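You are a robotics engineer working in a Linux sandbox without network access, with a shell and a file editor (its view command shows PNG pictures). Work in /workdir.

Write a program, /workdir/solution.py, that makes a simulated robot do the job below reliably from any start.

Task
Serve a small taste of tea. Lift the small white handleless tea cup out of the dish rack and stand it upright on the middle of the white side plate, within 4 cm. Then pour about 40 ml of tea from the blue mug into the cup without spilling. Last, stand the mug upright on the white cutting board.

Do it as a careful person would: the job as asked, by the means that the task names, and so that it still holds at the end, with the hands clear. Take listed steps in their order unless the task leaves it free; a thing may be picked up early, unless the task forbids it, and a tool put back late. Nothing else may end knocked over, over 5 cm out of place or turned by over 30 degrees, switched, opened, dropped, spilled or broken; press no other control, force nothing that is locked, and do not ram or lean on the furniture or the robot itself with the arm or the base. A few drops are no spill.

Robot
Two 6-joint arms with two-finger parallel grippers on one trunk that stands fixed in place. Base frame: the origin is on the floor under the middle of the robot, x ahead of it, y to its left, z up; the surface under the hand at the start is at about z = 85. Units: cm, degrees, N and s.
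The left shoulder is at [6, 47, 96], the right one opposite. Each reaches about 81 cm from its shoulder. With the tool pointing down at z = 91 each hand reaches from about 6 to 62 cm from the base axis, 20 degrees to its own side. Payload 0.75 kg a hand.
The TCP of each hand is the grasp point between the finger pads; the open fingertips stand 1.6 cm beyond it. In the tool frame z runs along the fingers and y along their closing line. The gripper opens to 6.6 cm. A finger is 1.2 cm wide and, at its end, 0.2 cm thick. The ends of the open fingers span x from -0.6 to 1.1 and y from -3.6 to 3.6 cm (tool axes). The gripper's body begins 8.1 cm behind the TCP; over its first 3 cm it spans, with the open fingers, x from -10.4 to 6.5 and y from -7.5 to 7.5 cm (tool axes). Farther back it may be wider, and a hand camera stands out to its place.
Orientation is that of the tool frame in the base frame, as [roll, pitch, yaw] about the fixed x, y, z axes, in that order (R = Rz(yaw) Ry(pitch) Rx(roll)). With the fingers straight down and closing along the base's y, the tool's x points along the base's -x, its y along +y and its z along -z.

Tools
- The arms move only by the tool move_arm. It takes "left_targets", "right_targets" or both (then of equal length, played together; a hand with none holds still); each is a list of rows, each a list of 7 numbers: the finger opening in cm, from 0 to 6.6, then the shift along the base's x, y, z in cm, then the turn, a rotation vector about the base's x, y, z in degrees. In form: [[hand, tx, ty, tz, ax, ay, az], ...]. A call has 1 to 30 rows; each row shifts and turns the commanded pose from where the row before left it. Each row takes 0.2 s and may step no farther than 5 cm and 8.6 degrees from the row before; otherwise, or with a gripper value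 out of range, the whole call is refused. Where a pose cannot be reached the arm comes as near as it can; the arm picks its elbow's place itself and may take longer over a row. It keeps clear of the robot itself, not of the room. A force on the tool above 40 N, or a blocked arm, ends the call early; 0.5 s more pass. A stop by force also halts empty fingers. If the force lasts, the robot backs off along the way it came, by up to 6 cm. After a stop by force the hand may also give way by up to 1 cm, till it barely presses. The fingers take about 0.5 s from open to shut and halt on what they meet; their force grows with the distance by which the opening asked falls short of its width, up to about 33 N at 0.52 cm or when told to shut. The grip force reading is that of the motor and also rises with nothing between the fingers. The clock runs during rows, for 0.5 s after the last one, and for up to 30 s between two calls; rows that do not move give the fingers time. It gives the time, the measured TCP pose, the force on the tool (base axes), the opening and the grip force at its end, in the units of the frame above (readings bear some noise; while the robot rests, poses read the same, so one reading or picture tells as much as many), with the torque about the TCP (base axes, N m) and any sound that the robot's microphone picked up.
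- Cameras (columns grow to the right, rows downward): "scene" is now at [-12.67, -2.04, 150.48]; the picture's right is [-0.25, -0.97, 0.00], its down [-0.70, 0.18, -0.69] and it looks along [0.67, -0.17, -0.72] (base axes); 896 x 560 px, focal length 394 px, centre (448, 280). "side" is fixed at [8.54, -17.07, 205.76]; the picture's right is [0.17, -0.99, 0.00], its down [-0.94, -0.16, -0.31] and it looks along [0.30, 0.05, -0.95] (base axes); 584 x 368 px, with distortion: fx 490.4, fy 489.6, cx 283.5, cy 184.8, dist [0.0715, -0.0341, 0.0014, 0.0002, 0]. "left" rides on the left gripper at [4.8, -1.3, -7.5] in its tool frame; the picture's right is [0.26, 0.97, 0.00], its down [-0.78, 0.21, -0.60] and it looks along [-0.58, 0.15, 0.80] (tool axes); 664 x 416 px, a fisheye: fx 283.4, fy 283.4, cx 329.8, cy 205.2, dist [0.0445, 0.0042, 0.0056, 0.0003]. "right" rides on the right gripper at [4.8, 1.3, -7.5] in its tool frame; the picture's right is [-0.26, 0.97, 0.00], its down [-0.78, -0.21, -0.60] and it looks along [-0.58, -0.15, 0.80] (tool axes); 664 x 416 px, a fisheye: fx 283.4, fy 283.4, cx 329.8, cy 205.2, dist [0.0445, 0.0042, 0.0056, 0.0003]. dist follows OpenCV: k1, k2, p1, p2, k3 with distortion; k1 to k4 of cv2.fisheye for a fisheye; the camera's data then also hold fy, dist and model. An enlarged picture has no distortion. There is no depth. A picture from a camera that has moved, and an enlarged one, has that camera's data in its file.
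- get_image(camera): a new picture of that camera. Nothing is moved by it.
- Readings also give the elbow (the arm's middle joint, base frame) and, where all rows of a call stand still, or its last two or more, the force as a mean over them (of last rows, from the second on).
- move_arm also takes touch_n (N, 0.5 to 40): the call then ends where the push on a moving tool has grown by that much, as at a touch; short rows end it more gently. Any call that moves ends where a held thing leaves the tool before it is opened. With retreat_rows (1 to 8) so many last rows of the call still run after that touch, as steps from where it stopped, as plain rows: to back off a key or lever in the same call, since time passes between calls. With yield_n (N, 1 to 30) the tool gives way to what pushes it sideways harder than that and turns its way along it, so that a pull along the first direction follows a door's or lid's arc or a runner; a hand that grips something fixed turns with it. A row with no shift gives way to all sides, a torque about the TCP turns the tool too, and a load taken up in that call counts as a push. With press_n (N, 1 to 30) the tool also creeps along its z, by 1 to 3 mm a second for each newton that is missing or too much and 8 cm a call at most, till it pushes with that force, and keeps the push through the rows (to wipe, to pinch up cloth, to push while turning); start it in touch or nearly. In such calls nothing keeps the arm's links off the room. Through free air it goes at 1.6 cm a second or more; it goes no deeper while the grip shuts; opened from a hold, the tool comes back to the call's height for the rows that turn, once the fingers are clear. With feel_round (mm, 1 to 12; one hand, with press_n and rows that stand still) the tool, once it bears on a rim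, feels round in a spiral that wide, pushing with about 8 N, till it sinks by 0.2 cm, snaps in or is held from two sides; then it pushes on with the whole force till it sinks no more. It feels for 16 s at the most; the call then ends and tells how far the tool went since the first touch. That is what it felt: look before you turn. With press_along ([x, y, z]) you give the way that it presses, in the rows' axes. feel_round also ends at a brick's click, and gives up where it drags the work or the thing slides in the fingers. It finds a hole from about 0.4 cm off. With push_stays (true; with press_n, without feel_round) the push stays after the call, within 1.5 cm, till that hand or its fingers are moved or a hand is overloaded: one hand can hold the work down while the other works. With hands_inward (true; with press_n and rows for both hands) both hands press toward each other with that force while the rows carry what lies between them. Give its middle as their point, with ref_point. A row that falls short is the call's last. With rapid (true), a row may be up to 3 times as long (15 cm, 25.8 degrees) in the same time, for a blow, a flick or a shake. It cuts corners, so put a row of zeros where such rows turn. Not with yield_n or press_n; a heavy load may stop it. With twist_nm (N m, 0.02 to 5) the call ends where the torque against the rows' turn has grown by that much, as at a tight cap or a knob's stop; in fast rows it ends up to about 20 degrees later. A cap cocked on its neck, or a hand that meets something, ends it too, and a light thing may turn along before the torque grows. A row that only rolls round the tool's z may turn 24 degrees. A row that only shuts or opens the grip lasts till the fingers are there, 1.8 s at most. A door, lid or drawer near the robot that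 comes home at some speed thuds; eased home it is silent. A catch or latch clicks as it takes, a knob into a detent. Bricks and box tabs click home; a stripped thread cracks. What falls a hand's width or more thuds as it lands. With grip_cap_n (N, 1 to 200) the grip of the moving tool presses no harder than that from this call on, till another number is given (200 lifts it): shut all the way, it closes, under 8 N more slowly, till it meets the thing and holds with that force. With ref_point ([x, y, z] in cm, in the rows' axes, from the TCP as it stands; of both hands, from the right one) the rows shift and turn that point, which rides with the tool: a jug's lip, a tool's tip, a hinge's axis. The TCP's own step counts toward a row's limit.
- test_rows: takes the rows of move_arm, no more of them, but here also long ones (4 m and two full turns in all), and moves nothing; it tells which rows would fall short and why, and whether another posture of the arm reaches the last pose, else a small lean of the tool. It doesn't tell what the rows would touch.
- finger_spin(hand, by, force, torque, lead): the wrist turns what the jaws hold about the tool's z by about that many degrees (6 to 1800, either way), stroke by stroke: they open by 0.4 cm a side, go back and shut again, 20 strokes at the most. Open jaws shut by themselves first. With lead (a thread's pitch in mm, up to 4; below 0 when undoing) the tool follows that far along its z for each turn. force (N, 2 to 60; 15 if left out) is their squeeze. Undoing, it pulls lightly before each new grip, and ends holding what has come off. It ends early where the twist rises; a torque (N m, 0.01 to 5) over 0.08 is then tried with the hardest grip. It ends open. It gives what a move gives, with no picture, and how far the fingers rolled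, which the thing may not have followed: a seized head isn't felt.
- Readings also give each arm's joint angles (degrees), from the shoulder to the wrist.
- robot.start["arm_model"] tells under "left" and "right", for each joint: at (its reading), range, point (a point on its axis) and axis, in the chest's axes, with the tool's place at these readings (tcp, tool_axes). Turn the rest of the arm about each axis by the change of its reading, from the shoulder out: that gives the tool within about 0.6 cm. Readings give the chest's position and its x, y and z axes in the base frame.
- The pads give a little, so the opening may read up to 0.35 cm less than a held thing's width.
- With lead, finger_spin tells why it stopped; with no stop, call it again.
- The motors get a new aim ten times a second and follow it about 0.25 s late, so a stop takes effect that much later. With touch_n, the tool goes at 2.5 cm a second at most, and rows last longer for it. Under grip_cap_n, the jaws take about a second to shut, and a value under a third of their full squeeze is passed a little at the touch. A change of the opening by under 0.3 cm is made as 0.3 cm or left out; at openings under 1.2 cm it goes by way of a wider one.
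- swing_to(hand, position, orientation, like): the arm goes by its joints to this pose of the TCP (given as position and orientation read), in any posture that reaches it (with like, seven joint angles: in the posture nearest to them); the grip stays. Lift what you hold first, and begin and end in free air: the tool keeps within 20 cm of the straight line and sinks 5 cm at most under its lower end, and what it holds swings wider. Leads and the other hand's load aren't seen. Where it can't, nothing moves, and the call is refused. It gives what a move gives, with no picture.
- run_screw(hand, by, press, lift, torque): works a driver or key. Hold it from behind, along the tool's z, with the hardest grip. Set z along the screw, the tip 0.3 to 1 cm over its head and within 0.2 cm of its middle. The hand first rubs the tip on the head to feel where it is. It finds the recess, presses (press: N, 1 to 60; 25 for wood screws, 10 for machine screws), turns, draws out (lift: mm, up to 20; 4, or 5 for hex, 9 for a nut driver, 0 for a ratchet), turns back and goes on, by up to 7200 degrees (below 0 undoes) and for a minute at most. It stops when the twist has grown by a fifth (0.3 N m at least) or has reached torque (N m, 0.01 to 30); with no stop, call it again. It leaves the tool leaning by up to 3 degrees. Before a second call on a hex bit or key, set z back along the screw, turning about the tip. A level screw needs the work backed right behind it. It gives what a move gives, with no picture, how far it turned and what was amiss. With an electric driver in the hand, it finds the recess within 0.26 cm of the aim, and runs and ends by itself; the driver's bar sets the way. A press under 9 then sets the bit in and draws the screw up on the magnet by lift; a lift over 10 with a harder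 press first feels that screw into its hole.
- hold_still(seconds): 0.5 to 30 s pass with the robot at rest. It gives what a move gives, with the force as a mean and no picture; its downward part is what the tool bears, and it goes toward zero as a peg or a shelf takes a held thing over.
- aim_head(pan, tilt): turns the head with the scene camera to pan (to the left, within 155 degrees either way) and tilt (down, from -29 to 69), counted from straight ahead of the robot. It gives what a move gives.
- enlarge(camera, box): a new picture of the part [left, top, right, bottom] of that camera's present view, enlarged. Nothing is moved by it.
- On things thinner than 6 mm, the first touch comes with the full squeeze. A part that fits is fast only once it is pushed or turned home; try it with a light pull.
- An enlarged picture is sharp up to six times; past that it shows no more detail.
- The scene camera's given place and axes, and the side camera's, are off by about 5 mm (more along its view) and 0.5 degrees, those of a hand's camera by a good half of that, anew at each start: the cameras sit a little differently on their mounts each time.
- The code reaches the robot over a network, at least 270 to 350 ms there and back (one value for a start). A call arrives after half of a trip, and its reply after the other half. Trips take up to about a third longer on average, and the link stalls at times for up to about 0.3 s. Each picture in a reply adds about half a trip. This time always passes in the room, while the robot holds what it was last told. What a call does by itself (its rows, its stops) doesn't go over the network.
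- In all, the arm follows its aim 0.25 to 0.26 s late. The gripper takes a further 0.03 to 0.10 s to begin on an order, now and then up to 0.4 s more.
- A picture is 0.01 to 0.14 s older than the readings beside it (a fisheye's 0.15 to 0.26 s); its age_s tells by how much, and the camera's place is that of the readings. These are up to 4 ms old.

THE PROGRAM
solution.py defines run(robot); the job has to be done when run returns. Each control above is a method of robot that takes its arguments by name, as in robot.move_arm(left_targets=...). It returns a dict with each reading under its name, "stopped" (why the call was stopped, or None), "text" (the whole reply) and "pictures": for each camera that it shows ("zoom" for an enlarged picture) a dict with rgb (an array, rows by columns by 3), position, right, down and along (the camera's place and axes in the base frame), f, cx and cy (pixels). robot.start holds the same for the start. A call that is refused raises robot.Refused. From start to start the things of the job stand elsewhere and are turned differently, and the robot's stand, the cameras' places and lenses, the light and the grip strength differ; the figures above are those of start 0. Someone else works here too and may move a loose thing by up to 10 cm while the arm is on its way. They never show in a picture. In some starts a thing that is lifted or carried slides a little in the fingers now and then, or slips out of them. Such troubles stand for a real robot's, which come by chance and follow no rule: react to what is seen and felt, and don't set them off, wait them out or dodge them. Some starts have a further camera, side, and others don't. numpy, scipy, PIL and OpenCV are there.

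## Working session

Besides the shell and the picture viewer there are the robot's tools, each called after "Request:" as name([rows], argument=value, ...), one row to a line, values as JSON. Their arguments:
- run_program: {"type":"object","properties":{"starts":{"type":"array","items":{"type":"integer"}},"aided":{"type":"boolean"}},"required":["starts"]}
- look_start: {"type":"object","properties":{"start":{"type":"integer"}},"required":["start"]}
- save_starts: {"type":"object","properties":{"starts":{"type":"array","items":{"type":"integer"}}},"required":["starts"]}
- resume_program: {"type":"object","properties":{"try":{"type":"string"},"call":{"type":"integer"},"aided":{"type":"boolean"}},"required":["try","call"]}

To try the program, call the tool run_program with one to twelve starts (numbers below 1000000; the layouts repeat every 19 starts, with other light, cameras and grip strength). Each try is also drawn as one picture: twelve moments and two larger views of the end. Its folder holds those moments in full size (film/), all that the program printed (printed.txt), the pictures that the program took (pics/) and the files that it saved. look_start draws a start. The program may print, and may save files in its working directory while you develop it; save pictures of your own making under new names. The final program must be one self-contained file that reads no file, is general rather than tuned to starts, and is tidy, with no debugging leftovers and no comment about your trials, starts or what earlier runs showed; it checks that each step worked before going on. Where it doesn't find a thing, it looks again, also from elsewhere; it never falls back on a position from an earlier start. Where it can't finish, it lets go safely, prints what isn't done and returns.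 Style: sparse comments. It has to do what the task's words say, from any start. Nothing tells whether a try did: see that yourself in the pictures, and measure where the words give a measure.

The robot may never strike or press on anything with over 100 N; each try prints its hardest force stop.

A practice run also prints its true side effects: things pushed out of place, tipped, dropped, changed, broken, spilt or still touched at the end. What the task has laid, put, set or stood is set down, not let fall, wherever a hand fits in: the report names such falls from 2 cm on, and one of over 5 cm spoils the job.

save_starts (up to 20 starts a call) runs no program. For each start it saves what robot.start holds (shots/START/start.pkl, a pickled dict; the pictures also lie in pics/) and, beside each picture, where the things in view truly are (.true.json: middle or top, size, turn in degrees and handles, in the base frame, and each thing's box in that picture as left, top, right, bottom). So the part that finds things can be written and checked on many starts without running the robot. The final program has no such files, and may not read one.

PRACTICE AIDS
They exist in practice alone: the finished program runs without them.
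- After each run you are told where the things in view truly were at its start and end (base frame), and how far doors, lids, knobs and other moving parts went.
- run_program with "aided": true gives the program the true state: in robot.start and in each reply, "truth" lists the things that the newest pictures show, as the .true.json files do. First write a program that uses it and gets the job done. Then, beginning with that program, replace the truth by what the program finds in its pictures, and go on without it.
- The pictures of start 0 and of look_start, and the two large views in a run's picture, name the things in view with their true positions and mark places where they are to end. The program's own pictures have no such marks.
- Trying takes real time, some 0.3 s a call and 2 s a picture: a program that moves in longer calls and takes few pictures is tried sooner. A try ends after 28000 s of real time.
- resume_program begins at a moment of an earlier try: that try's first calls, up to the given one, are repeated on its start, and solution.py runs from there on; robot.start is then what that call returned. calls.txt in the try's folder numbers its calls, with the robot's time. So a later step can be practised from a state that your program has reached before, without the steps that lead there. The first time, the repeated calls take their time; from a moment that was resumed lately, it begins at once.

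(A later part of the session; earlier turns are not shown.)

```bash
cd /workdir && sed -n 520,900p solution.py
```

```text
            for q in np.linspace(last, goal, slowness * (int(abs(goal[2] - last[2]) / elbow_step) + 1) + 1)[1:]:
                moved = np.abs(q - anchor) > 0.13
                self.leaning[moved], anchor[moved] = np.sign(q - anchor)[moved], q[moved]
                poses.append(self.command(q))
            last = goal
        self.trace(poses)

    def follow(self, qs):
        for slowness in (1, 2, 3, 3):
            try:
                return self.drive(qs, slowness)
            except Overload:
                if self.stretch(self.position, self.axes) < 55:
                    raise
                qs = qs[np.abs(qs - self.joints).max(1).argmin():]
        raise Setback(f'the {self.side} arm is blocked')

    def run(self, qs, tolerance, corrections=3):
        """Follow a route and correct the end; gives by how much it is still missed."""
        if qs is None:
            raise Setback(f'a pose is out of reach for the {self.side} arm')
        self.follow(qs)
        goal, strain = self.forward(qs[-1])[0], np.zeros(3)
        for _ in range(corrections):
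            before = goal - self.position
            if norm(before) < tolerance:
                break
            self.follow(qs[-1:])
            after = goal - self.position
            strain = (strain + after) * (norm(after - before) < 0.3 * norm(before))
        if norm(strain) > 1:
            self.send([np.r_[-strain / 3, 0, 0, 0]] * 3)
        return goal - self.position

    def go(self, poses, pace, tolerance, pivot=np.zeros(3), limit=COMFORT):
        return self.run(self.route(poses, pace, pivot, limit=limit), tolerance)

    def set_fingers(self, opening):
        self.opening = opening
        self.send([np.zeros(6)] * 3)
        self.leaning[:] = 0

    def lower(self, pose):
        """Sink to the pose and a little past it, or until the hand lags its command; then take that push off."""
        (x, y, z), axes = pose
        step, lag = 0.38, 0.0
        with suppress(Overload):
            while (height := self.position[2]) > z - 1.5 and lag < np.interp(height - z, (0.5, 1.5), (0.55, 0.9)):
                self.follow(self.route([(np.array([x, y, height - step]), axes)], 1, limit=self.REACH) or [self.joints])
                sunk = height - self.position[2]
                lag = max(0.0, lag + step - 0.1 - sunk * 1.3)
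        self.send([[0, 0, 0.4, 0, 0, 0]] * 2)

    def picture(self):
        return self.robot.get_image(camera=self.side)['pictures'][self.side]


@dataclass(frozen=True)
class Grip:
    """A pinch on a vessel's wall, at the angle out from its handle and at depth below its rim."""
    kind: Kind
    out: float
    flip: int
    depth: float
    lean: float = 0.0

    @property
    def axes(self):
        y = heading(self.out) * self.flip
        return np.c_[np.cross(UP, y), y, -UP] @ rot_y(-self.lean)

    @property
    def point(self):
        slant = min(self.lean / 42, 1)  # slanted pads lie on a chord of the wall
        radius = (self.kind.radius + self.kind.inner - 0.1) / 2 - 0.75 * slant ** 2
        return heading(self.out) * radius + heading(self.out - 90 * self.flip) * 0.4 * slant - UP * self.depth

    @property
    def rim(self):
        """The middle of the rim in the tool frame."""
        return -self.point @ self.axes

    @property
    def foot(self):
        return self.rim - self.axes[2] * self.kind.height

    @property
    def lip(self):
        return self.rim - heading(self.out) @ self.axes * (self.kind.radius - 0.1)

    @property
    def opening(self):
        return 2.9 if self.lean or self.kind is MUG else 2.6

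    def pose(self, rim, turn):
        return rim + turn @ self.point, turn @ self.axes

    def upright(self, place, raised=0.0):
        return self.pose(place.at + UP * raised, rot_z(place.yaw))

    def tilted(self, lip, azimuth, tilt):
        """Tipped toward azimuth with the pinch on top and the lowest point of the rim at lip."""
        turn = rot_z(azimuth) @ rot_y(tilt)
        return self.pose(lip - turn[:, 0] * (self.kind.radius - 0.1), turn @ rot_z(180 - self.out))

    def pouring(self, cup, azimuth, tilt):
        return self.tilted(cup + UP * lip_height(tilt), azimuth, tilt)


# ---------------------------------------------------------------- planning

def hand_balls(arm, opening):
    """The gripper as balls (x, y, z, radius) in the tool frame."""
    fingers = [[0.2, s * (opening / 2 + out), z, r] for s in (-1, 1)
               for out, z, r in ((0.1, 1, 0.6), (0.4, -1, 0.8), (0.9, -3.5, 1.3), (1.4, -6, 1.8))]
    rail = [[x, y, -9.8, 1.7] for x in (-1.5, 1.5) for y in (-6, -3, 0, 3, 6)]
    camera = [[4.8, -1.3 * arm.hand, -9, 2.2]]
    bracket = [[-5, 0, -11.5, 2], [-7.5, 0, -11.5, 2], [-10, 0, -11.5, 2.5]]
    return np.array(fingers + rail + camera + bracket + [[0, 0, -14, 4], [0, 0, -19, 4.5]])


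def vessel_balls(kind):
    """A vessel as balls about the middle of its rim."""
    drops = np.linspace(0.6, kind.height - 0.6, 3)
    points = np.vstack([ring(-UP * drop, UP, kind.radius - 0.6, 10) for drop in drops])
    points = np.vstack([points, HANDLE]) if kind is MUG else points
    return np.c_[points, np.full(len(points), 0.6)]


def placed(balls, position, axes):
    return np.c_[position + balls[:, :3] @ axes.T, balls[:, 3]]


def beyond(excess):
    """Distance from a solid, given how far a point exceeds each of its bounds."""
    return norm(np.maximum(excess, 0), axis=0) + np.minimum(np.max(excess, 0), 0)


class World(dict):
    """The places of the plate, board, rack, cup and mug in the head camera's frame."""

    def knows(self, names=THINGS):
        return all(name in self for name in names)

    def clearance(self, balls, skip=()):
        p = balls[:, :3]
        z = p[:, 2] - COUNTER
        board = np.abs((p - self['board'].at) @ rot_z(self['board'].yaw))[:, :2] - BOARD_HALF
        x, y = (p - self['rack'].at).T[:2]
        deep, wide = np.abs(x - RACK_DEPTH / 2) - RACK_DEPTH / 2, np.abs(y) - RACK_HALF
        handle = self['mug'].at + HANDLE @ rot_z(self['mug'].yaw).T
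        solids = [('counter', z),
                  ('plate', beyond([apart(p, self['plate'].at) - PLATE_RADIUS, z - PLATE_RIM])),
                  ('board', beyond([*board.T, z - BOARD_THICK])),
                  ('rack', beyond([deep, wide, z - RACK_RAIL])),
                  ('rack', beyond([deep, wide, RACK_TIER - z])),
                  ('rack', beyond([deep, np.abs(wide + 1.3) - 1.3])),
                  ('mug', norm(p[:, None] - handle, axis=2).min(1) - 0.8)]
        solids += [(k.name, beyond([apart(p, self[k.name].at) - k.radius, p[:, 2] - self[k.name].at[2]]))
                   for k in (CUP, MUG)]
        return min((distance - balls[:, 3]).min() for name, distance in solids if name not in skip)

    def in_rack(self, at):
        x, y = (at - self['rack'].at)[:2]
        return 0 < x < RACK_DEPTH and abs(y) < RACK_HALF

    def on_board(self, at, margin):
        return bool(np.all(np.abs((at - self['board'].at) @ rot_z(self['board'].yaw))[:2] < BOARD_HALF - margin))

    def room_for(self, kind, place):
        """The free room around a vessel that stands here, on the bare counter or wholly on the board."""
        skip = kind.name, 'counter', *['board'] * self.on_board(place.at, kind.radius + 0.5)
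        return self.clearance(placed(vessel_balls(kind), place.at, rot_z(place.yaw)), skip)

    def rim_height(self, kind, at):
        if self.in_rack(at):
            return COUNTER + RACK_SHELF + kind.height
        if apart(at, self['plate'].at) < PLATE_RADIUS:
            return COUNTER + PLATE_WELL + kind.height
        return COUNTER + BOARD_THICK * self.on_board(at, 0) + kind.height


def shifted_by(place, offset):
    return replace(place, at=place.at + offset)


class Planner:
    """Chooses grips, places and routes for one arm. Plans are tuples that begin with their cost."""
    DETOUR = 20

    def __init__(self, world, arm):
        self.world, self.arm = world, arm

    def strain(self, pose, grip):
        """The cost of gripping in this pose; infinite where it can't be done."""
        stretch = self.arm.stretch(*pose)
        q = self.arm.inverse(*pose) if stretch < Arm.REACH else None
        if q is None:
            return np.inf
        hand = placed(hand_balls(self.arm, grip.opening), pose[0] - self.arm.offset, pose[1])
        room = self.world.clearance(hand, (grip.kind.name, 'counter', 'plate'))
        excess = np.maximum([(stretch - 54) / 2, (abs(q[5]) - 100) / 35, abs(q[3]) / 80, (4 - room) / 1.5], 0)
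        return excess @ excess if room > 1 else np.inf

    def room(self, qs, opening, grip=None, skip=()):
        """The least clearance of the hand and of what it holds along a route, once under way."""
        if not qs:
            return -np.inf
        balls = hand_balls(self.arm, opening)
        if grip:
            balls, skip = np.vstack([balls, placed(vessel_balls(grip.kind), grip.rim, grip.axes.T)]), (grip.kind.name,)
        poses = map(self.arm.forward, qs[1:] or qs)
        return self.world.clearance(np.vstack([placed(balls, p - self.arm.offset, r) for p, r in poses]), skip)

    def roomiest(self, options, pace, grip=None):
        """Of several lists of poses, the first route with ample room, else the one with the most."""
        routes = [self.arm.route(poses, pace, grip.rim if grip else np.zeros(3)) for poses in options]
        return max(routes, key=lambda qs: min(self.room(qs, self.arm.opening, grip), 3))

    def handovers(self, kind, turns, giver):
        """Free places on the counter from which this arm can take the vessel, as (cost, place)."""
        options = []
        xs = COUNTER_FRONT + kind.radius + 1 - giver.offset[0] + np.r_[0, 1, 2:18:2]
        for at in grid(xs, np.arange(-13, 20.0), COUNTER + kind.height).reshape(-1, 3):
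            out = bearing(self.arm.shoulder - at)
            for turn in turns:
                place, grip = Place(at, out - turn), Grip(kind, turn, -1, kind.pinch)
                pose = grip.upright(shifted_by(place, self.arm.offset))
                if self.arm.stretch(*pose) > Arm.REACH - 0.7:
                    continue
                room = self.world.room_for(kind, place)
                if room > 1.2:
                    cost = max(0, 3.5 - room) ** 2 / 2 + abs(at[0] - xs[1]) / 5 + abs(at[1]) / 6
                    options.append((self.DETOUR + self.strain(pose, grip) + cost, place))
        return sorted(options, key=lambda option: option[0])[:240]

    def may_stand(self, grip, place):
        """Whether the held vessel may be left at this place in the arm's frame."""
        seen = shifted_by(place, -self.arm.offset)
        return (seen.at[0] > COUNTER_FRONT + grip.kind.radius and self.world.room_for(grip.kind, seen) > 1
                and self.strain(grip.upright(place), grip) < np.inf)

    def carry(self, grip, goals, q):
        """(cost, goal, route) from the joint angles q to above the best of the goals."""
        start, ends = self.arm.forward(q), []
        rim = start[0] + start[1] @ grip.rim
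        for cost, goal in goals:
            pose = grip.upright(shifted_by(goal, self.arm.offset))
            cost += self.strain(pose, grip)
            if cost < np.inf:
                ends.append((cost + abs(self.arm.inverse(*pose)[5] - q[5]) / 120, goal))
        floor = COUNTER + self.arm.offset[2] + grip.kind.height
        for cost, goal in sorted(ends, key=lambda end: end[0])[:12]:
            there = shifted_by(goal, self.arm.offset)
            for height in (LIFT, 6.5, 12):
                rise = max(0, floor + height - rim[2])
                poses = [(start[0] + UP * rise, start[1]), grip.upright(there, height)]
                qs = self.arm.route(poses, 1.6, grip.rim, q)
                down = qs and self.arm.route([grip.upright(there)], 1, grip.rim, qs[-1], Arm.REACH)
                if down and self.room(qs, 1, grip) > 1.2:
                    return cost + height / 4, goal, qs
        return np.inf, None, None

    def approach(self, grip, q):
        """(cost, azimuth, route) from the joint angles q to a tilted pose short of the cup."""
        cup = self.world['cup'].at + self.arm.offset
        side_on = bearing(self.world['eye'].at - cup) % 360 - 85
        best = np.inf, None, None
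        for aside in (0, -8, 8, -16, 16):
            azimuth = side_on + aside
            tilting = [grip.pouring(cup + UP, azimuth, tilt) for tilt in (READY_TILT, 75, 90)]
            for index, behind in enumerate(self.behind(grip, azimuth)):
                cost = abs(aside) / 8 + index / 4
                qs = cost < best[0] and self.arm.route([behind, self.standoff(grip, azimuth)], 1.6, grip.rim, q)
                tipping = qs and self.arm.route(tilting, 0.6, grip.rim, qs[-1])
                if tipping and np.abs(np.diff(tipping, axis=0)).max() < 12:  # clear of the wrist's dead point
                    room = min(self.room(qs, 1, grip), self.room(tipping, 1, skip=('cup', 'mug')) + 0.8)
                    cost += max(0, 3 - room) * 2
                    if room > 1.2 and cost < best[0]:
                        best = cost, azimuth, qs
        return best

    def behind(self, grip, azimuth):
        """Poses beside the cup in which the mug can turn between carrying and pouring."""
        cup = self.world['cup'].at + self.arm.offset
        return [grip.tilted(cup - heading(azimuth + turn) * 8 + UP * height, azimuth, 22)
                for turn in (-25, -50, 0, -75) for height in (6, 8)]

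    def standoff(self, grip, azimuth):
        lip = self.world['cup'].at + self.arm.offset - heading(azimuth - 50) * 2.5 + UP * 6
        return grip.tilted(lip, azimuth, 52)

    def pinch(self, kind, grips, onward):
        """(cost, grip) for taking a free-standing vessel so that the plan onward(grip, q) is cheapest."""
        place, best = shifted_by(self.world[kind.name], self.arm.offset), (np.inf, None)
        costs = [self.strain(grip.upright(place), grip) for grip in grips]
        for cost, grip in sorted(zip(costs, grips), key=lambda pair: pair[0]):
            if cost < best[0]:
                lift = self.arm.route([grip.upright(place, LIFT)], 4, grip.rim, self.arm.inverse(*grip.upright(place)))
                cost += onward(grip, lift[-1])[0] if lift else np.inf
                best = min(best, (cost, grip), key=lambda plan: plan[0])
        return best


# ---------------------------------------------------------------- the job

CUP_GRIPS = [Grip(CUP, out, flip, CUP.pinch) for out in range(0, 360, 30) for flip in (-1, 1)]
MUG_GRIPS = [Grip(MUG, s * out, flip, MUG.pinch) for s in (-1, 1) for out in range(60, 180, 22) for flip in (-1, 1)]
POUR_GRIPS = [Grip(MUG, s * out, -1, MUG.pinch) for s in (-1, 1) for out in (60, 75, 90, 105, 120)]
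HEAD_VIEWS = (-6, 45), (-25, 50), (15, 50)
FINDERS = {'plate': find_plate, 'board': find_board, 'rack': find_rack}
DOWNWARD = rot_y(180)
ROUNDS = 18


class Job:
    def __init__(self, robot):
        self.robot = robot
        self.left, self.right = self.arms = Arm(robot, 'left'), Arm(robot, 'right')
        self.world = World()
        self.camera, self.view = None, None
        self.in_mug, self.in_cup = None, 0.0
        self.lag = 0.0  # degrees of tilt that a dose needs beyond the model's

    def planner(self, arm):
        return Planner(self.world, arm)

    # ---- looking

    def zoom(self, centre, radius):
        half = self.view['f'] * radius / norm(centre - self.view['position'])
        uv, size = project(self.view, centre), self.view['rgb'].shape[1::-1]
        box = np.r_[np.clip(uv - half, 0, np.subtract(size, 16)), np.clip(uv + half, 16, size)]
        return self.robot.enlarge(camera=self.camera, box=[int(v) for v in box])['pictures']['zoom']

    def examine(self, kind, guess, span, tilt=1):
        """Look closely for a standing vessel near guess and note it; gives the picture and the rim as fitted."""
        guess = np.r_[guess[:2], self.world.rim_height(kind, guess)]
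        pic = self.zoom(guess - UP * (kind is MUG) * 2, kind.radius + 3 + span / 2)
        rim, _, quality = fit_vessel(pic, kind, guess, UP, span, 1 if kind is MUG else 0.3, tilt)
        eye = pic['position']
        at = eye + (rim - eye) * (guess[2] - eye[2]) / (rim[2] - eye[2])
        unmoved = kind.name in self.world and apart(at, self.world[kind.name].at) < 0.4
        if quality < (0.2 if unmoved else 0.35):
            return None
        self.world[kind.name] = Place(at)
        return pic, rim

    def search_cup(self):
        """Look where the cup was last, then in the rack, then over the whole counter."""
        if 'cup' in self.world and (found := self.examine(CUP, self.world['cup'].at, 2.5)):
            return found
        areas = [(self.world['rack'].at + [8, 0, RACK_SHELF], (6, 17))]
        areas += [(np.array([38, y, COUNTER + 0.3]), (14, 17)) for y in (15, -15, -45)]
        for centre, span in areas:
            centre = centre + UP * CUP.height
            score, at, _ = search_outline(self.zoom(centre, 22), centre, span, [circles(CUP.edges)], 0.1, 0.12, 0.15)
            if score > 0.3 and (found := self.examine(CUP, at, 1.2)):
                return found
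        return None

    def locate_cup(self):
        found = self.search_cup()
        if found and self.in_cup:
            tea, seen = read_tea(found[0], CUP, found[1])
            self.in_cup = tea if seen else min(self.in_cup, tea)
        return bool(found)

    def locate_mug(self):
        score, place = find_mug(self.view)
        found = score > 0.4 and (self.examine(MUG, place.at, 1.5) or self.examine(MUG, place.at, 2.5, 12))
        if found:
            self.world['mug'].yaw = find_handle(*found)
            tea, seen = read_tea(found[0], MUG, found[1])
            self.in_mug = tea if seen else self.in_mug
        return bool(found)

    def locate(self, name):
        if name not in FINDERS:
            return self.world.knows(FINDERS) and (self.locate_mug() if name == 'mug' else self.locate_cup())
        score, place = FINDERS[name](self.view)
```

```bash
cd /workdir && sed -n 900,1256p solution.py
```

```text
        score, place = FINDERS[name](self.view)
        if score > 0.5:
            self.world[name] = place
        return score > 0.5

    def seek(self, names, camera='scene'):
        """Update these things from a new picture; gives those that don't show."""
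        self.camera, self.view = camera, self.robot.get_image(camera=camera)['pictures'][camera]
        if camera == 'scene':
            self.world['eye'] = Place(np.array(self.view['position'], float))
        return [name for name in names if not self.locate(name)]

    def survey(self):
        """Find everything with the head's camera; seek what it misses from other angles, then from the hands."""
        for arm in self.arms:
            self.park(arm)
        missing = THINGS
        for pan, tilt in HEAD_VIEWS:
            if missing:
                self.robot.aim_head(pan=pan, tilt=tilt)
                missing = self.seek(missing)
        for arm in self.arms:
            if missing:
                arm.go([(arm.shoulder + [18, -30 * arm.hand, 22], DOWNWARD)], 3.5, 4)
                missing = self.seek(missing, arm.side)
                self.park(arm)
        if missing:
            raise Setback('not found: ' + ', '.join(missing))

    def sight(self, arm, kind, tolerance):
        """Find the vessel with the hand's camera and correct the arm's frame by it."""
        place = self.world[kind.name]
        rim, normal, quality = fit_vessel(arm.picture(), kind, place.at + arm.offset, UP, tolerance + 0.4, 2, 5)
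        if quality < 0.5 or angle_between(normal, UP) > 18:
            raise Setback(f'the {kind.name} is not where it was')
        rim = arm.position + align(normal, UP) @ (rim - arm.position)
        before, arm.offset = arm.offset, rim - place.at
        if apart(before, arm.offset) > tolerance:
            arm.offset = (before + arm.offset) / 2
            raise Setback(f'the {kind.name} has shifted')
        return shifted_by(place, arm.offset)

    def check_held(self, arm):
        """See that the vessel is still in the fingers; where its rim shows, note any slide and give the fit."""
        grip = arm.holds
        if arm.gap < 0.1:
            arm.holds = None
            raise Setback(f'the {grip.kind.name} is not in the hand')
        if grip.lean:  # the camera has no view of the rim
            return None
        pic, rim, normal = arm.picture(), arm.position + arm.axes @ grip.rim, arm.axes @ grip.axes[2]
        fits = [fit_vessel(pic, grip.kind, rim - normal * slide, normal, 1.2, 1, 6) for slide in (0, 1.2, 2.4, 3.6)]
        seen, seen_normal, quality = max(fits, key=lambda fit: fit[2] - 0.04 * norm(fit[0] - rim))
        if quality < 0.22:
            return None
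        arm.holds = replace(grip, depth=grip.depth + (seen - rim) @ normal)
        return pic, seen, seen_normal

    # ---- moving

    def park(self, arm):
        home = arm.shoulder + [19, 1.5 * arm.hand, 16]
        if norm(arm.position - home) < 5:
            return
        if not self.world.knows():
            arm.go([(home, DOWNWARD)], 3.5, 4)
            return
        if arm.position[0] > self.world['rack'].at[0]:
            clear = np.r_[arm.position[:2], COUNTER + RACK_RAIL + 6]
            arm.go([(clear, arm.axes), (clear - [10, 0, 0], arm.axes)], 1, 2, limit=Arm.REACH)
        here, back = arm.position, unit((home - arm.position) * [1, 1, 0])
        ways = [[(here + UP * max(0, COUNTER + z - here[2]) + back * d, arm.axes), (home, DOWNWARD)]
                for z, d in ((18, 3), (22, 6), (18, 0), (14, 6))]
        arm.run(self.planner(arm).roomiest(ways, 3.5), 4)

    def convey(self, arm, qs, tolerance):
        """Carry in short stretches, so that a vessel that has dropped in the fingers is not dragged along."""
        grip = arm.holds
        if not qs:
            raise Setback(f'no way to carry the {grip.kind.name}')
        path = [position + axes @ grip.rim for position, axes in map(arm.forward, qs)]
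        marks = np.cumsum(norm(np.diff(path, axis=0), axis=1)) // 4.5
        *stretches, last = np.split(np.array(qs), np.flatnonzero(np.diff(marks)) + 2)
        for stretch in stretches:
            arm.follow(stretch)
            if self.check_held(arm) and arm.holds.depth < grip.depth - 1.3:
                raise Setback(f'the {grip.kind.name} has slid in the fingers')
        arm.run(last, tolerance)

    def reach(self, arm, pose, lead):
        """Bring the open hand to the pose by way of a point lead away from it."""
        position, axes = pose
        back = unit((arm.shoulder - position) * [1, 1, 0])
        ways = [[(position + lead + back * d + UP * h, axes), pose] for d, h in ((0, 0), (6, 2), (14, 4))]
        arm.opening = 6.6
        arm.run(self.planner(arm).roomiest(ways, 3), 0.8)

    def clasp(self, arm, grip, place, lead):
        """Close on the vessel's wall; gives the vessel's place as the hand then has it."""
        position, axes = grip.upright(place)
        arm.opening = grip.opening
        arm.go([(position + lead, axes)], 1.2, 0.25, limit=Arm.REACH - 0.8)
        miss = arm.run(arm.route([(position, axes)], 0.7, limit=Arm.REACH), 0.3, corrections=1)
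        if -2.2 < miss[2] < -1.1:  # astride the wall, but a finger rests on something beside it
            arm.set_fingers(1.8)
            miss = arm.run(arm.route([(position, axes)], 0.7, limit=Arm.REACH), 0.3, corrections=1)
        if miss[2] > -1.5:
            arm.set_fingers(0)
            if 0.1 < arm.gap < 1.8:
                arm.holds = grip
                return shifted_by(place, arm.position - position)
            arm.set_fingers(grip.opening)
        arm.go([(position + lead, axes)], 1, 1, limit=Arm.REACH)
        raise Setback(f'the fingers missed the wall of the {grip.kind.name}')

    def take(self, arm, grip):
        place = shifted_by(self.world[grip.kind.name], arm.offset)
        self.reach(arm, grip.upright(place, grip.depth + 4.3), UP * 4)
        place = self.clasp(arm, grip, self.sight(arm, grip.kind, 2.6), UP * (grip.depth + 2.7))
        arm.go([grip.upright(place, LIFT)], 0.6, 0.5, grip.rim)
        if not (self.check_held(arm) or grip.lean) or arm.holds.depth < grip.depth - 1.2:
            self.stand(arm, place)
            raise Setback(f'the {grip.kind.name} has slid in the fingers')

    def take_from_rack(self, arm):
        """Reach in at a slant between the tiers, pinch the cup's side and draw it out over the rail."""
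        slant, inward = 42, heading(0)

        def slanted(place):
            for lean in range(42, 59):
                grip = Grip(CUP, slant + 90, 1, np.interp(lean, (42, 58), (1.3, 0.7)), lean)
                if arm.stretch(*grip.upright(place)) < Arm.REACH:
                    return grip
            raise Setback('the cup is too deep in the rack')

        def swing():
            """The narrower the fingers close, the farther the cup swings toward their line and the lower it hangs."""
            return max(0, 29 - 37 * arm.gap)
        place = shifted_by(self.world['cup'], arm.offset)
        look = place.at + UP * 4.5 - heading(slant) * 4, slanted(place).axes
        self.reach(arm, look, UP * 2 - inward * 10)
        place = self.sight(arm, CUP, 3.6)
        grip = slanted(place)
        place = self.clasp(arm, grip, place, UP * 3.8 - heading(slant) * 1.2)
        # The cup's foot swings forward in this grip, so back off from its neighbours while lifting.
        place, lift = shifted_by(place, -heading(slant) * 0.9), RACK_RAIL - RACK_SHELF + 1
        arm.go([grip.upright(place, 2), grip.upright(place, lift)], 0.8, 0.2, grip.foot, Arm.REACH - 0.6)
        self.check_held(arm)
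        out = self.world['cup'].at[0] - self.world['rack'].at[0] + CUP.radius + 2
        lift += swing() / 25
        arm.go([grip.upright(shifted_by(place, -inward * d), lift + h) for d, h in ((1.2, 0.4), (out, 0.9))],
               0.35, 1, grip.foot, Arm.REACH - 0.6)
        self.check_held(arm)
        arm.holds = replace(grip, lean=grip.lean - swing(), depth=grip.depth - swing() / 20)

    def goals(self, arm, kind, final):
        """Where this arm may stand the vessel, as (cost, place): its final place, or one for the other arm."""
        if not final:
            return self.planner(self.left).handovers(MUG, (-105, -90, -75, 75, 90, 105), arm)
        other = self.planner(self.right if arm is self.left else self.left)
        support = self.world['plate' if kind is CUP else 'board'].at
        at = np.r_[support[:2], self.world.rim_height(kind, support)]
        if kind is CUP:  # the pouring hand needs room in front of the rack
            at[0] -= np.clip(at[0] + 12.5 - self.world['rack'].at[0], 0, 1.3)
        short, yaws = unit((arm.shoulder - at) * [1, 1, 0]), range(0, 360, 10 if kind is CUP else 30)
        options = [(2 * d, Place(at + short * d, yaw)) for d in (0, 1) for yaw in yaws]
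        if kind is CUP:
            return options + [(cost, replace(place, yaw=yaw)) for cost, place in other.handovers(CUP, (0,), arm)[:60]
                              for yaw in range(0, 360, 15)]
        return options + other.handovers(MUG, (-150, -110, -70, 70, 110, 150, 180), arm)

    def put(self, arm, final=True):
        """Carry the vessel to its goal, see that nothing has moved meanwhile, and set it down."""
        kind = arm.holds.kind
        for _ in range(4):
            _, goal, qs = self.planner(arm).carry(arm.holds, self.goals(arm, kind, final), arm.joints)
            self.convey(arm, qs, 1)
            before = {name: self.world[name].at for name in ('plate', 'board')}
            self.seek(before)
            if all(apart(at, self.world[name].at) < 1.5 for name, at in before.items()):
                break
        self.check_held(arm)
        self.stand(arm, shifted_by(goal, arm.offset))

    def stand(self, arm, place):
        """Lower the vessel by touch onto this place in the arm's frame, and leave it."""
        arm.lower(arm.holds.upright(place))
        grip, arm.holds = arm.holds, None
        self.world[grip.kind.name] = shifted_by(place, -arm.offset)
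        arm.set_fingers(grip.opening)
        back = unit(arm.axes[:, 2] * [1, 1, 0]) * -1.5 if grip.lean else 0
        arm.go([(arm.position + UP * (grip.depth + 4.5) + back, arm.axes)], 1, 1.5)

    def transfer(self, kind, grips, final=True):
        """Move a free-standing vessel with the arm that does it best; a slanted hand reaches farther."""
        for choice in (grips, [replace(grip, depth=2.2, lean=25) for grip in grips]):
            plans = []
            for arm in self.arms:
                planner, goals = self.planner(arm), self.goals(arm, kind, final)
                plans.append((*planner.pinch(kind, choice, lambda grip, q: planner.carry(grip, goals, q)), arm))
            _, grip, arm = min(plans, key=lambda plan: plan[0])
            if grip:
                self.take(arm, grip)
                return self.put(arm, final)
        raise Setback(f'no way to move the {kind.name}')

    # ---- pouring

    def measure_lip(self, arm):
        """The mug's lip relative to the cup's rim, and its tilt, from the head's camera and the hand's."""
        if not self.examine(CUP, self.world['cup'].at, 2):
            raise Setback('the cup is not where it was')
        held = self.check_held(arm)
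        if not held or arm.holds.depth < 0.7:
            raise Setback('the mug has slid in the fingers')
        cup, (hand_pic, rim, normal) = self.world['cup'].at, held
        # Estimates of the mug's rim minus the cup's, each with its weights
        estimates = [(rim - arm.offset - cup, np.eye(3))]

        def fused():
            return np.linalg.solve(sum(w for _, w in estimates), sum(w @ d for d, w in estimates))
        pic = self.zoom(cup + UP * 4, 9)
        fits = [fit_vessel(pic, MUG, cup + fused(), rot_z(turn) @ normal, 2.8, 1, 5) for turn in (0, -4, 4)]
        seen, seen_normal, quality = max(fits, key=lambda fit: fit[2])
        if quality > 0.35:
            view = unit(seen - pic['position'])
            estimates.append((seen - cup, 25 * np.eye(3) - 24.5 * np.outer(view, view)))
            normal = seen_normal
        raised = rim - UP * 0.8
        below, _, quality = fit_rim(hand_pic, whiteness(hand_pic), raised - fused(), UP, CUP.edges[1:], 1.6, 1.5, 4)
        if quality > 0.25 and norm(raised - below - fused()) < 2.2:
            estimates.append((raised - below, np.diag([4.0, 4.0, 1.0])))
        downhill = unit(normal * normal[2] - UP)
        return fused() + downhill * (MUG.radius - 0.1), angle_between(normal, UP)

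    def line_up(self, arm, cup, azimuth):
        """Bring the lip over the cup; gives the cup's place in the arm's frame and the mug's tilt as seen."""
        for _ in range(5):
            arm.go([arm.holds.pouring(cup, azimuth, READY_TILT)], 0.8, 0.3, arm.holds.rim)
            lip, tilt = self.measure_lip(arm)
            cup = arm.position + arm.axes @ arm.holds.lip - lip
            miss = UP * lip_height(READY_TILT) - lip
            if norm(miss[:2]) < 0.5 and -0.7 < miss[2] < 0.4:
                return cup, tilt
        raise Setback('the lip would not line up with the cup')

    def dose(self, arm, cup, azimuth, tilt):
        """Pour once, at first well short of the serving, and learn from what arrives."""
        before = self.in_cup
        wanted = np.clip(0.78 * (SERVING - before), 6, 0.6 * SERVING)
        peak = dose_peak(self.in_mug, wanted) + self.lag
        self.in_cup += wanted
        tilts = READY_TILT, *dose_tilts(READY_TILT, peak - tilt + READY_TILT)
        arm.trace([arm.holds.pouring(cup, azimuth, t) for t in tilts])
        arm.send([np.zeros(6)] * 12)
        if not self.locate_cup():
            raise Setback('the cup is out of sight')
        poured = max(self.in_cup - before, 0.5)
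        self.lag = peak - dose_peak(self.in_mug, poured) - 0.3
        self.in_mug -= poured

    def pour(self, arm, grip):
        self.take(arm, grip)
        planner = self.planner(arm)
        _, azimuth, qs = planner.approach(arm.holds, arm.joints)
        self.convey(arm, qs, 0.6)
        before = self.world['cup'].at
        if 'cup' in self.seek(('plate', 'cup')) or apart(before, self.world['cup'].at) > 2 or self.cup_miss() > 3.5:
            raise Setback('the cup is not where it was')
        self.check_held(arm)
        cup = self.world['cup'].at + arm.offset + UP * 0.8
        try:
            for _ in range(5):
                cup, tilt = self.line_up(arm, cup, azimuth)
                self.dose(arm, cup, azimuth, tilt)
                if self.served():
                    break
        finally:
            if grip := arm.holds:
                ways = [[planner.standoff(grip, azimuth), behind] for behind in planner.behind(grip, azimuth)]
                arm.run(planner.roomiest(ways, 1.2, grip), 1)
        self.check_held(arm)
        self.put(arm, self.served())

    # ---- order of work

    def cup_miss(self):
        return apart(self.world['cup'].at, self.world['plate'].at)

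    def served(self):
        return self.in_cup > SERVING - 4

    def remaining(self):
        known = self.world.knows()
        steps = (('the cup on the middle of the plate', known and self.cup_miss() < (3.3 if self.in_cup else 2.7)),
                 ('the tea in the cup', self.served()),
                 ('the mug on the board', known and self.world.on_board(self.world['mug'].at, MUG.radius + 1.5)))
        return [step for step, done in steps if not done]

    def advance(self):
        step = self.remaining()[0]
        if 'plate' in step and self.world.in_rack(self.world['cup'].at):
            self.take_from_rack(self.right)
            self.put(self.right)
        elif 'plate' in step:
            self.transfer(CUP, CUP_GRIPS)
        elif 'tea' in step:
            planner = self.planner(self.left)
            _, grip = planner.pinch(MUG, POUR_GRIPS, planner.approach)
            if grip and self.in_mug:
                self.pour(self.left, grip)
            else:
                self.transfer(MUG, MUG_GRIPS, final=False)
        else:
            self.transfer(MUG, MUG_GRIPS)

    def beneath(self, arm):
        """The place right below the held vessel, in the arm's frame."""
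        grip = arm.holds
        rim, turn = arm.position + arm.axes @ grip.rim, arm.axes @ grip.axes.T
        height = self.world.rim_height(grip.kind, rim - arm.offset) + arm.offset[2]
        return Place(np.r_[rim[:2], height], bearing(align(turn[:, 2], UP) @ turn[:, 0]))

    def let_go(self, arm):
        """Stand what the arm holds right below; where that is unsafe, try to carry it to its goal first."""
        try:
            self.check_held(arm)
            if not self.planner(arm).may_stand(arm.holds, self.beneath(arm)):
                self.put(arm, arm.holds.kind is CUP or self.served())
        except Setback as setback:
            print('Setback:', setback)
        if grip := arm.holds:
            below, rim = self.beneath(arm), arm.position + arm.axes @ grip.rim
            arm.go([grip.upright(below, rim[2] - below.at[2])], 1, 1, grip.rim, Arm.REACH)
            self.stand(arm, below)


def run(robot):
    job, sure = Job(robot), False
    for rounds_left in range(ROUNDS, -1, -1):
        try:
            for arm in job.arms:
                if arm.holds:
                    job.let_go(arm)
            job.survey()
            sure = not (rounds_left and job.remaining())
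            if sure:
                break
            job.advance()
        except (Setback, robot.Refused) as setback:
            print('Setback:', setback)
    if job.remaining():
        print('Not done:', ', '.join(job.remaining()))
    elif sure:
        print(f'Done: about {job.in_cup:.0f} ml in the cup.')
    else:
        print('Not done: the last check of the cup and the mug')
```

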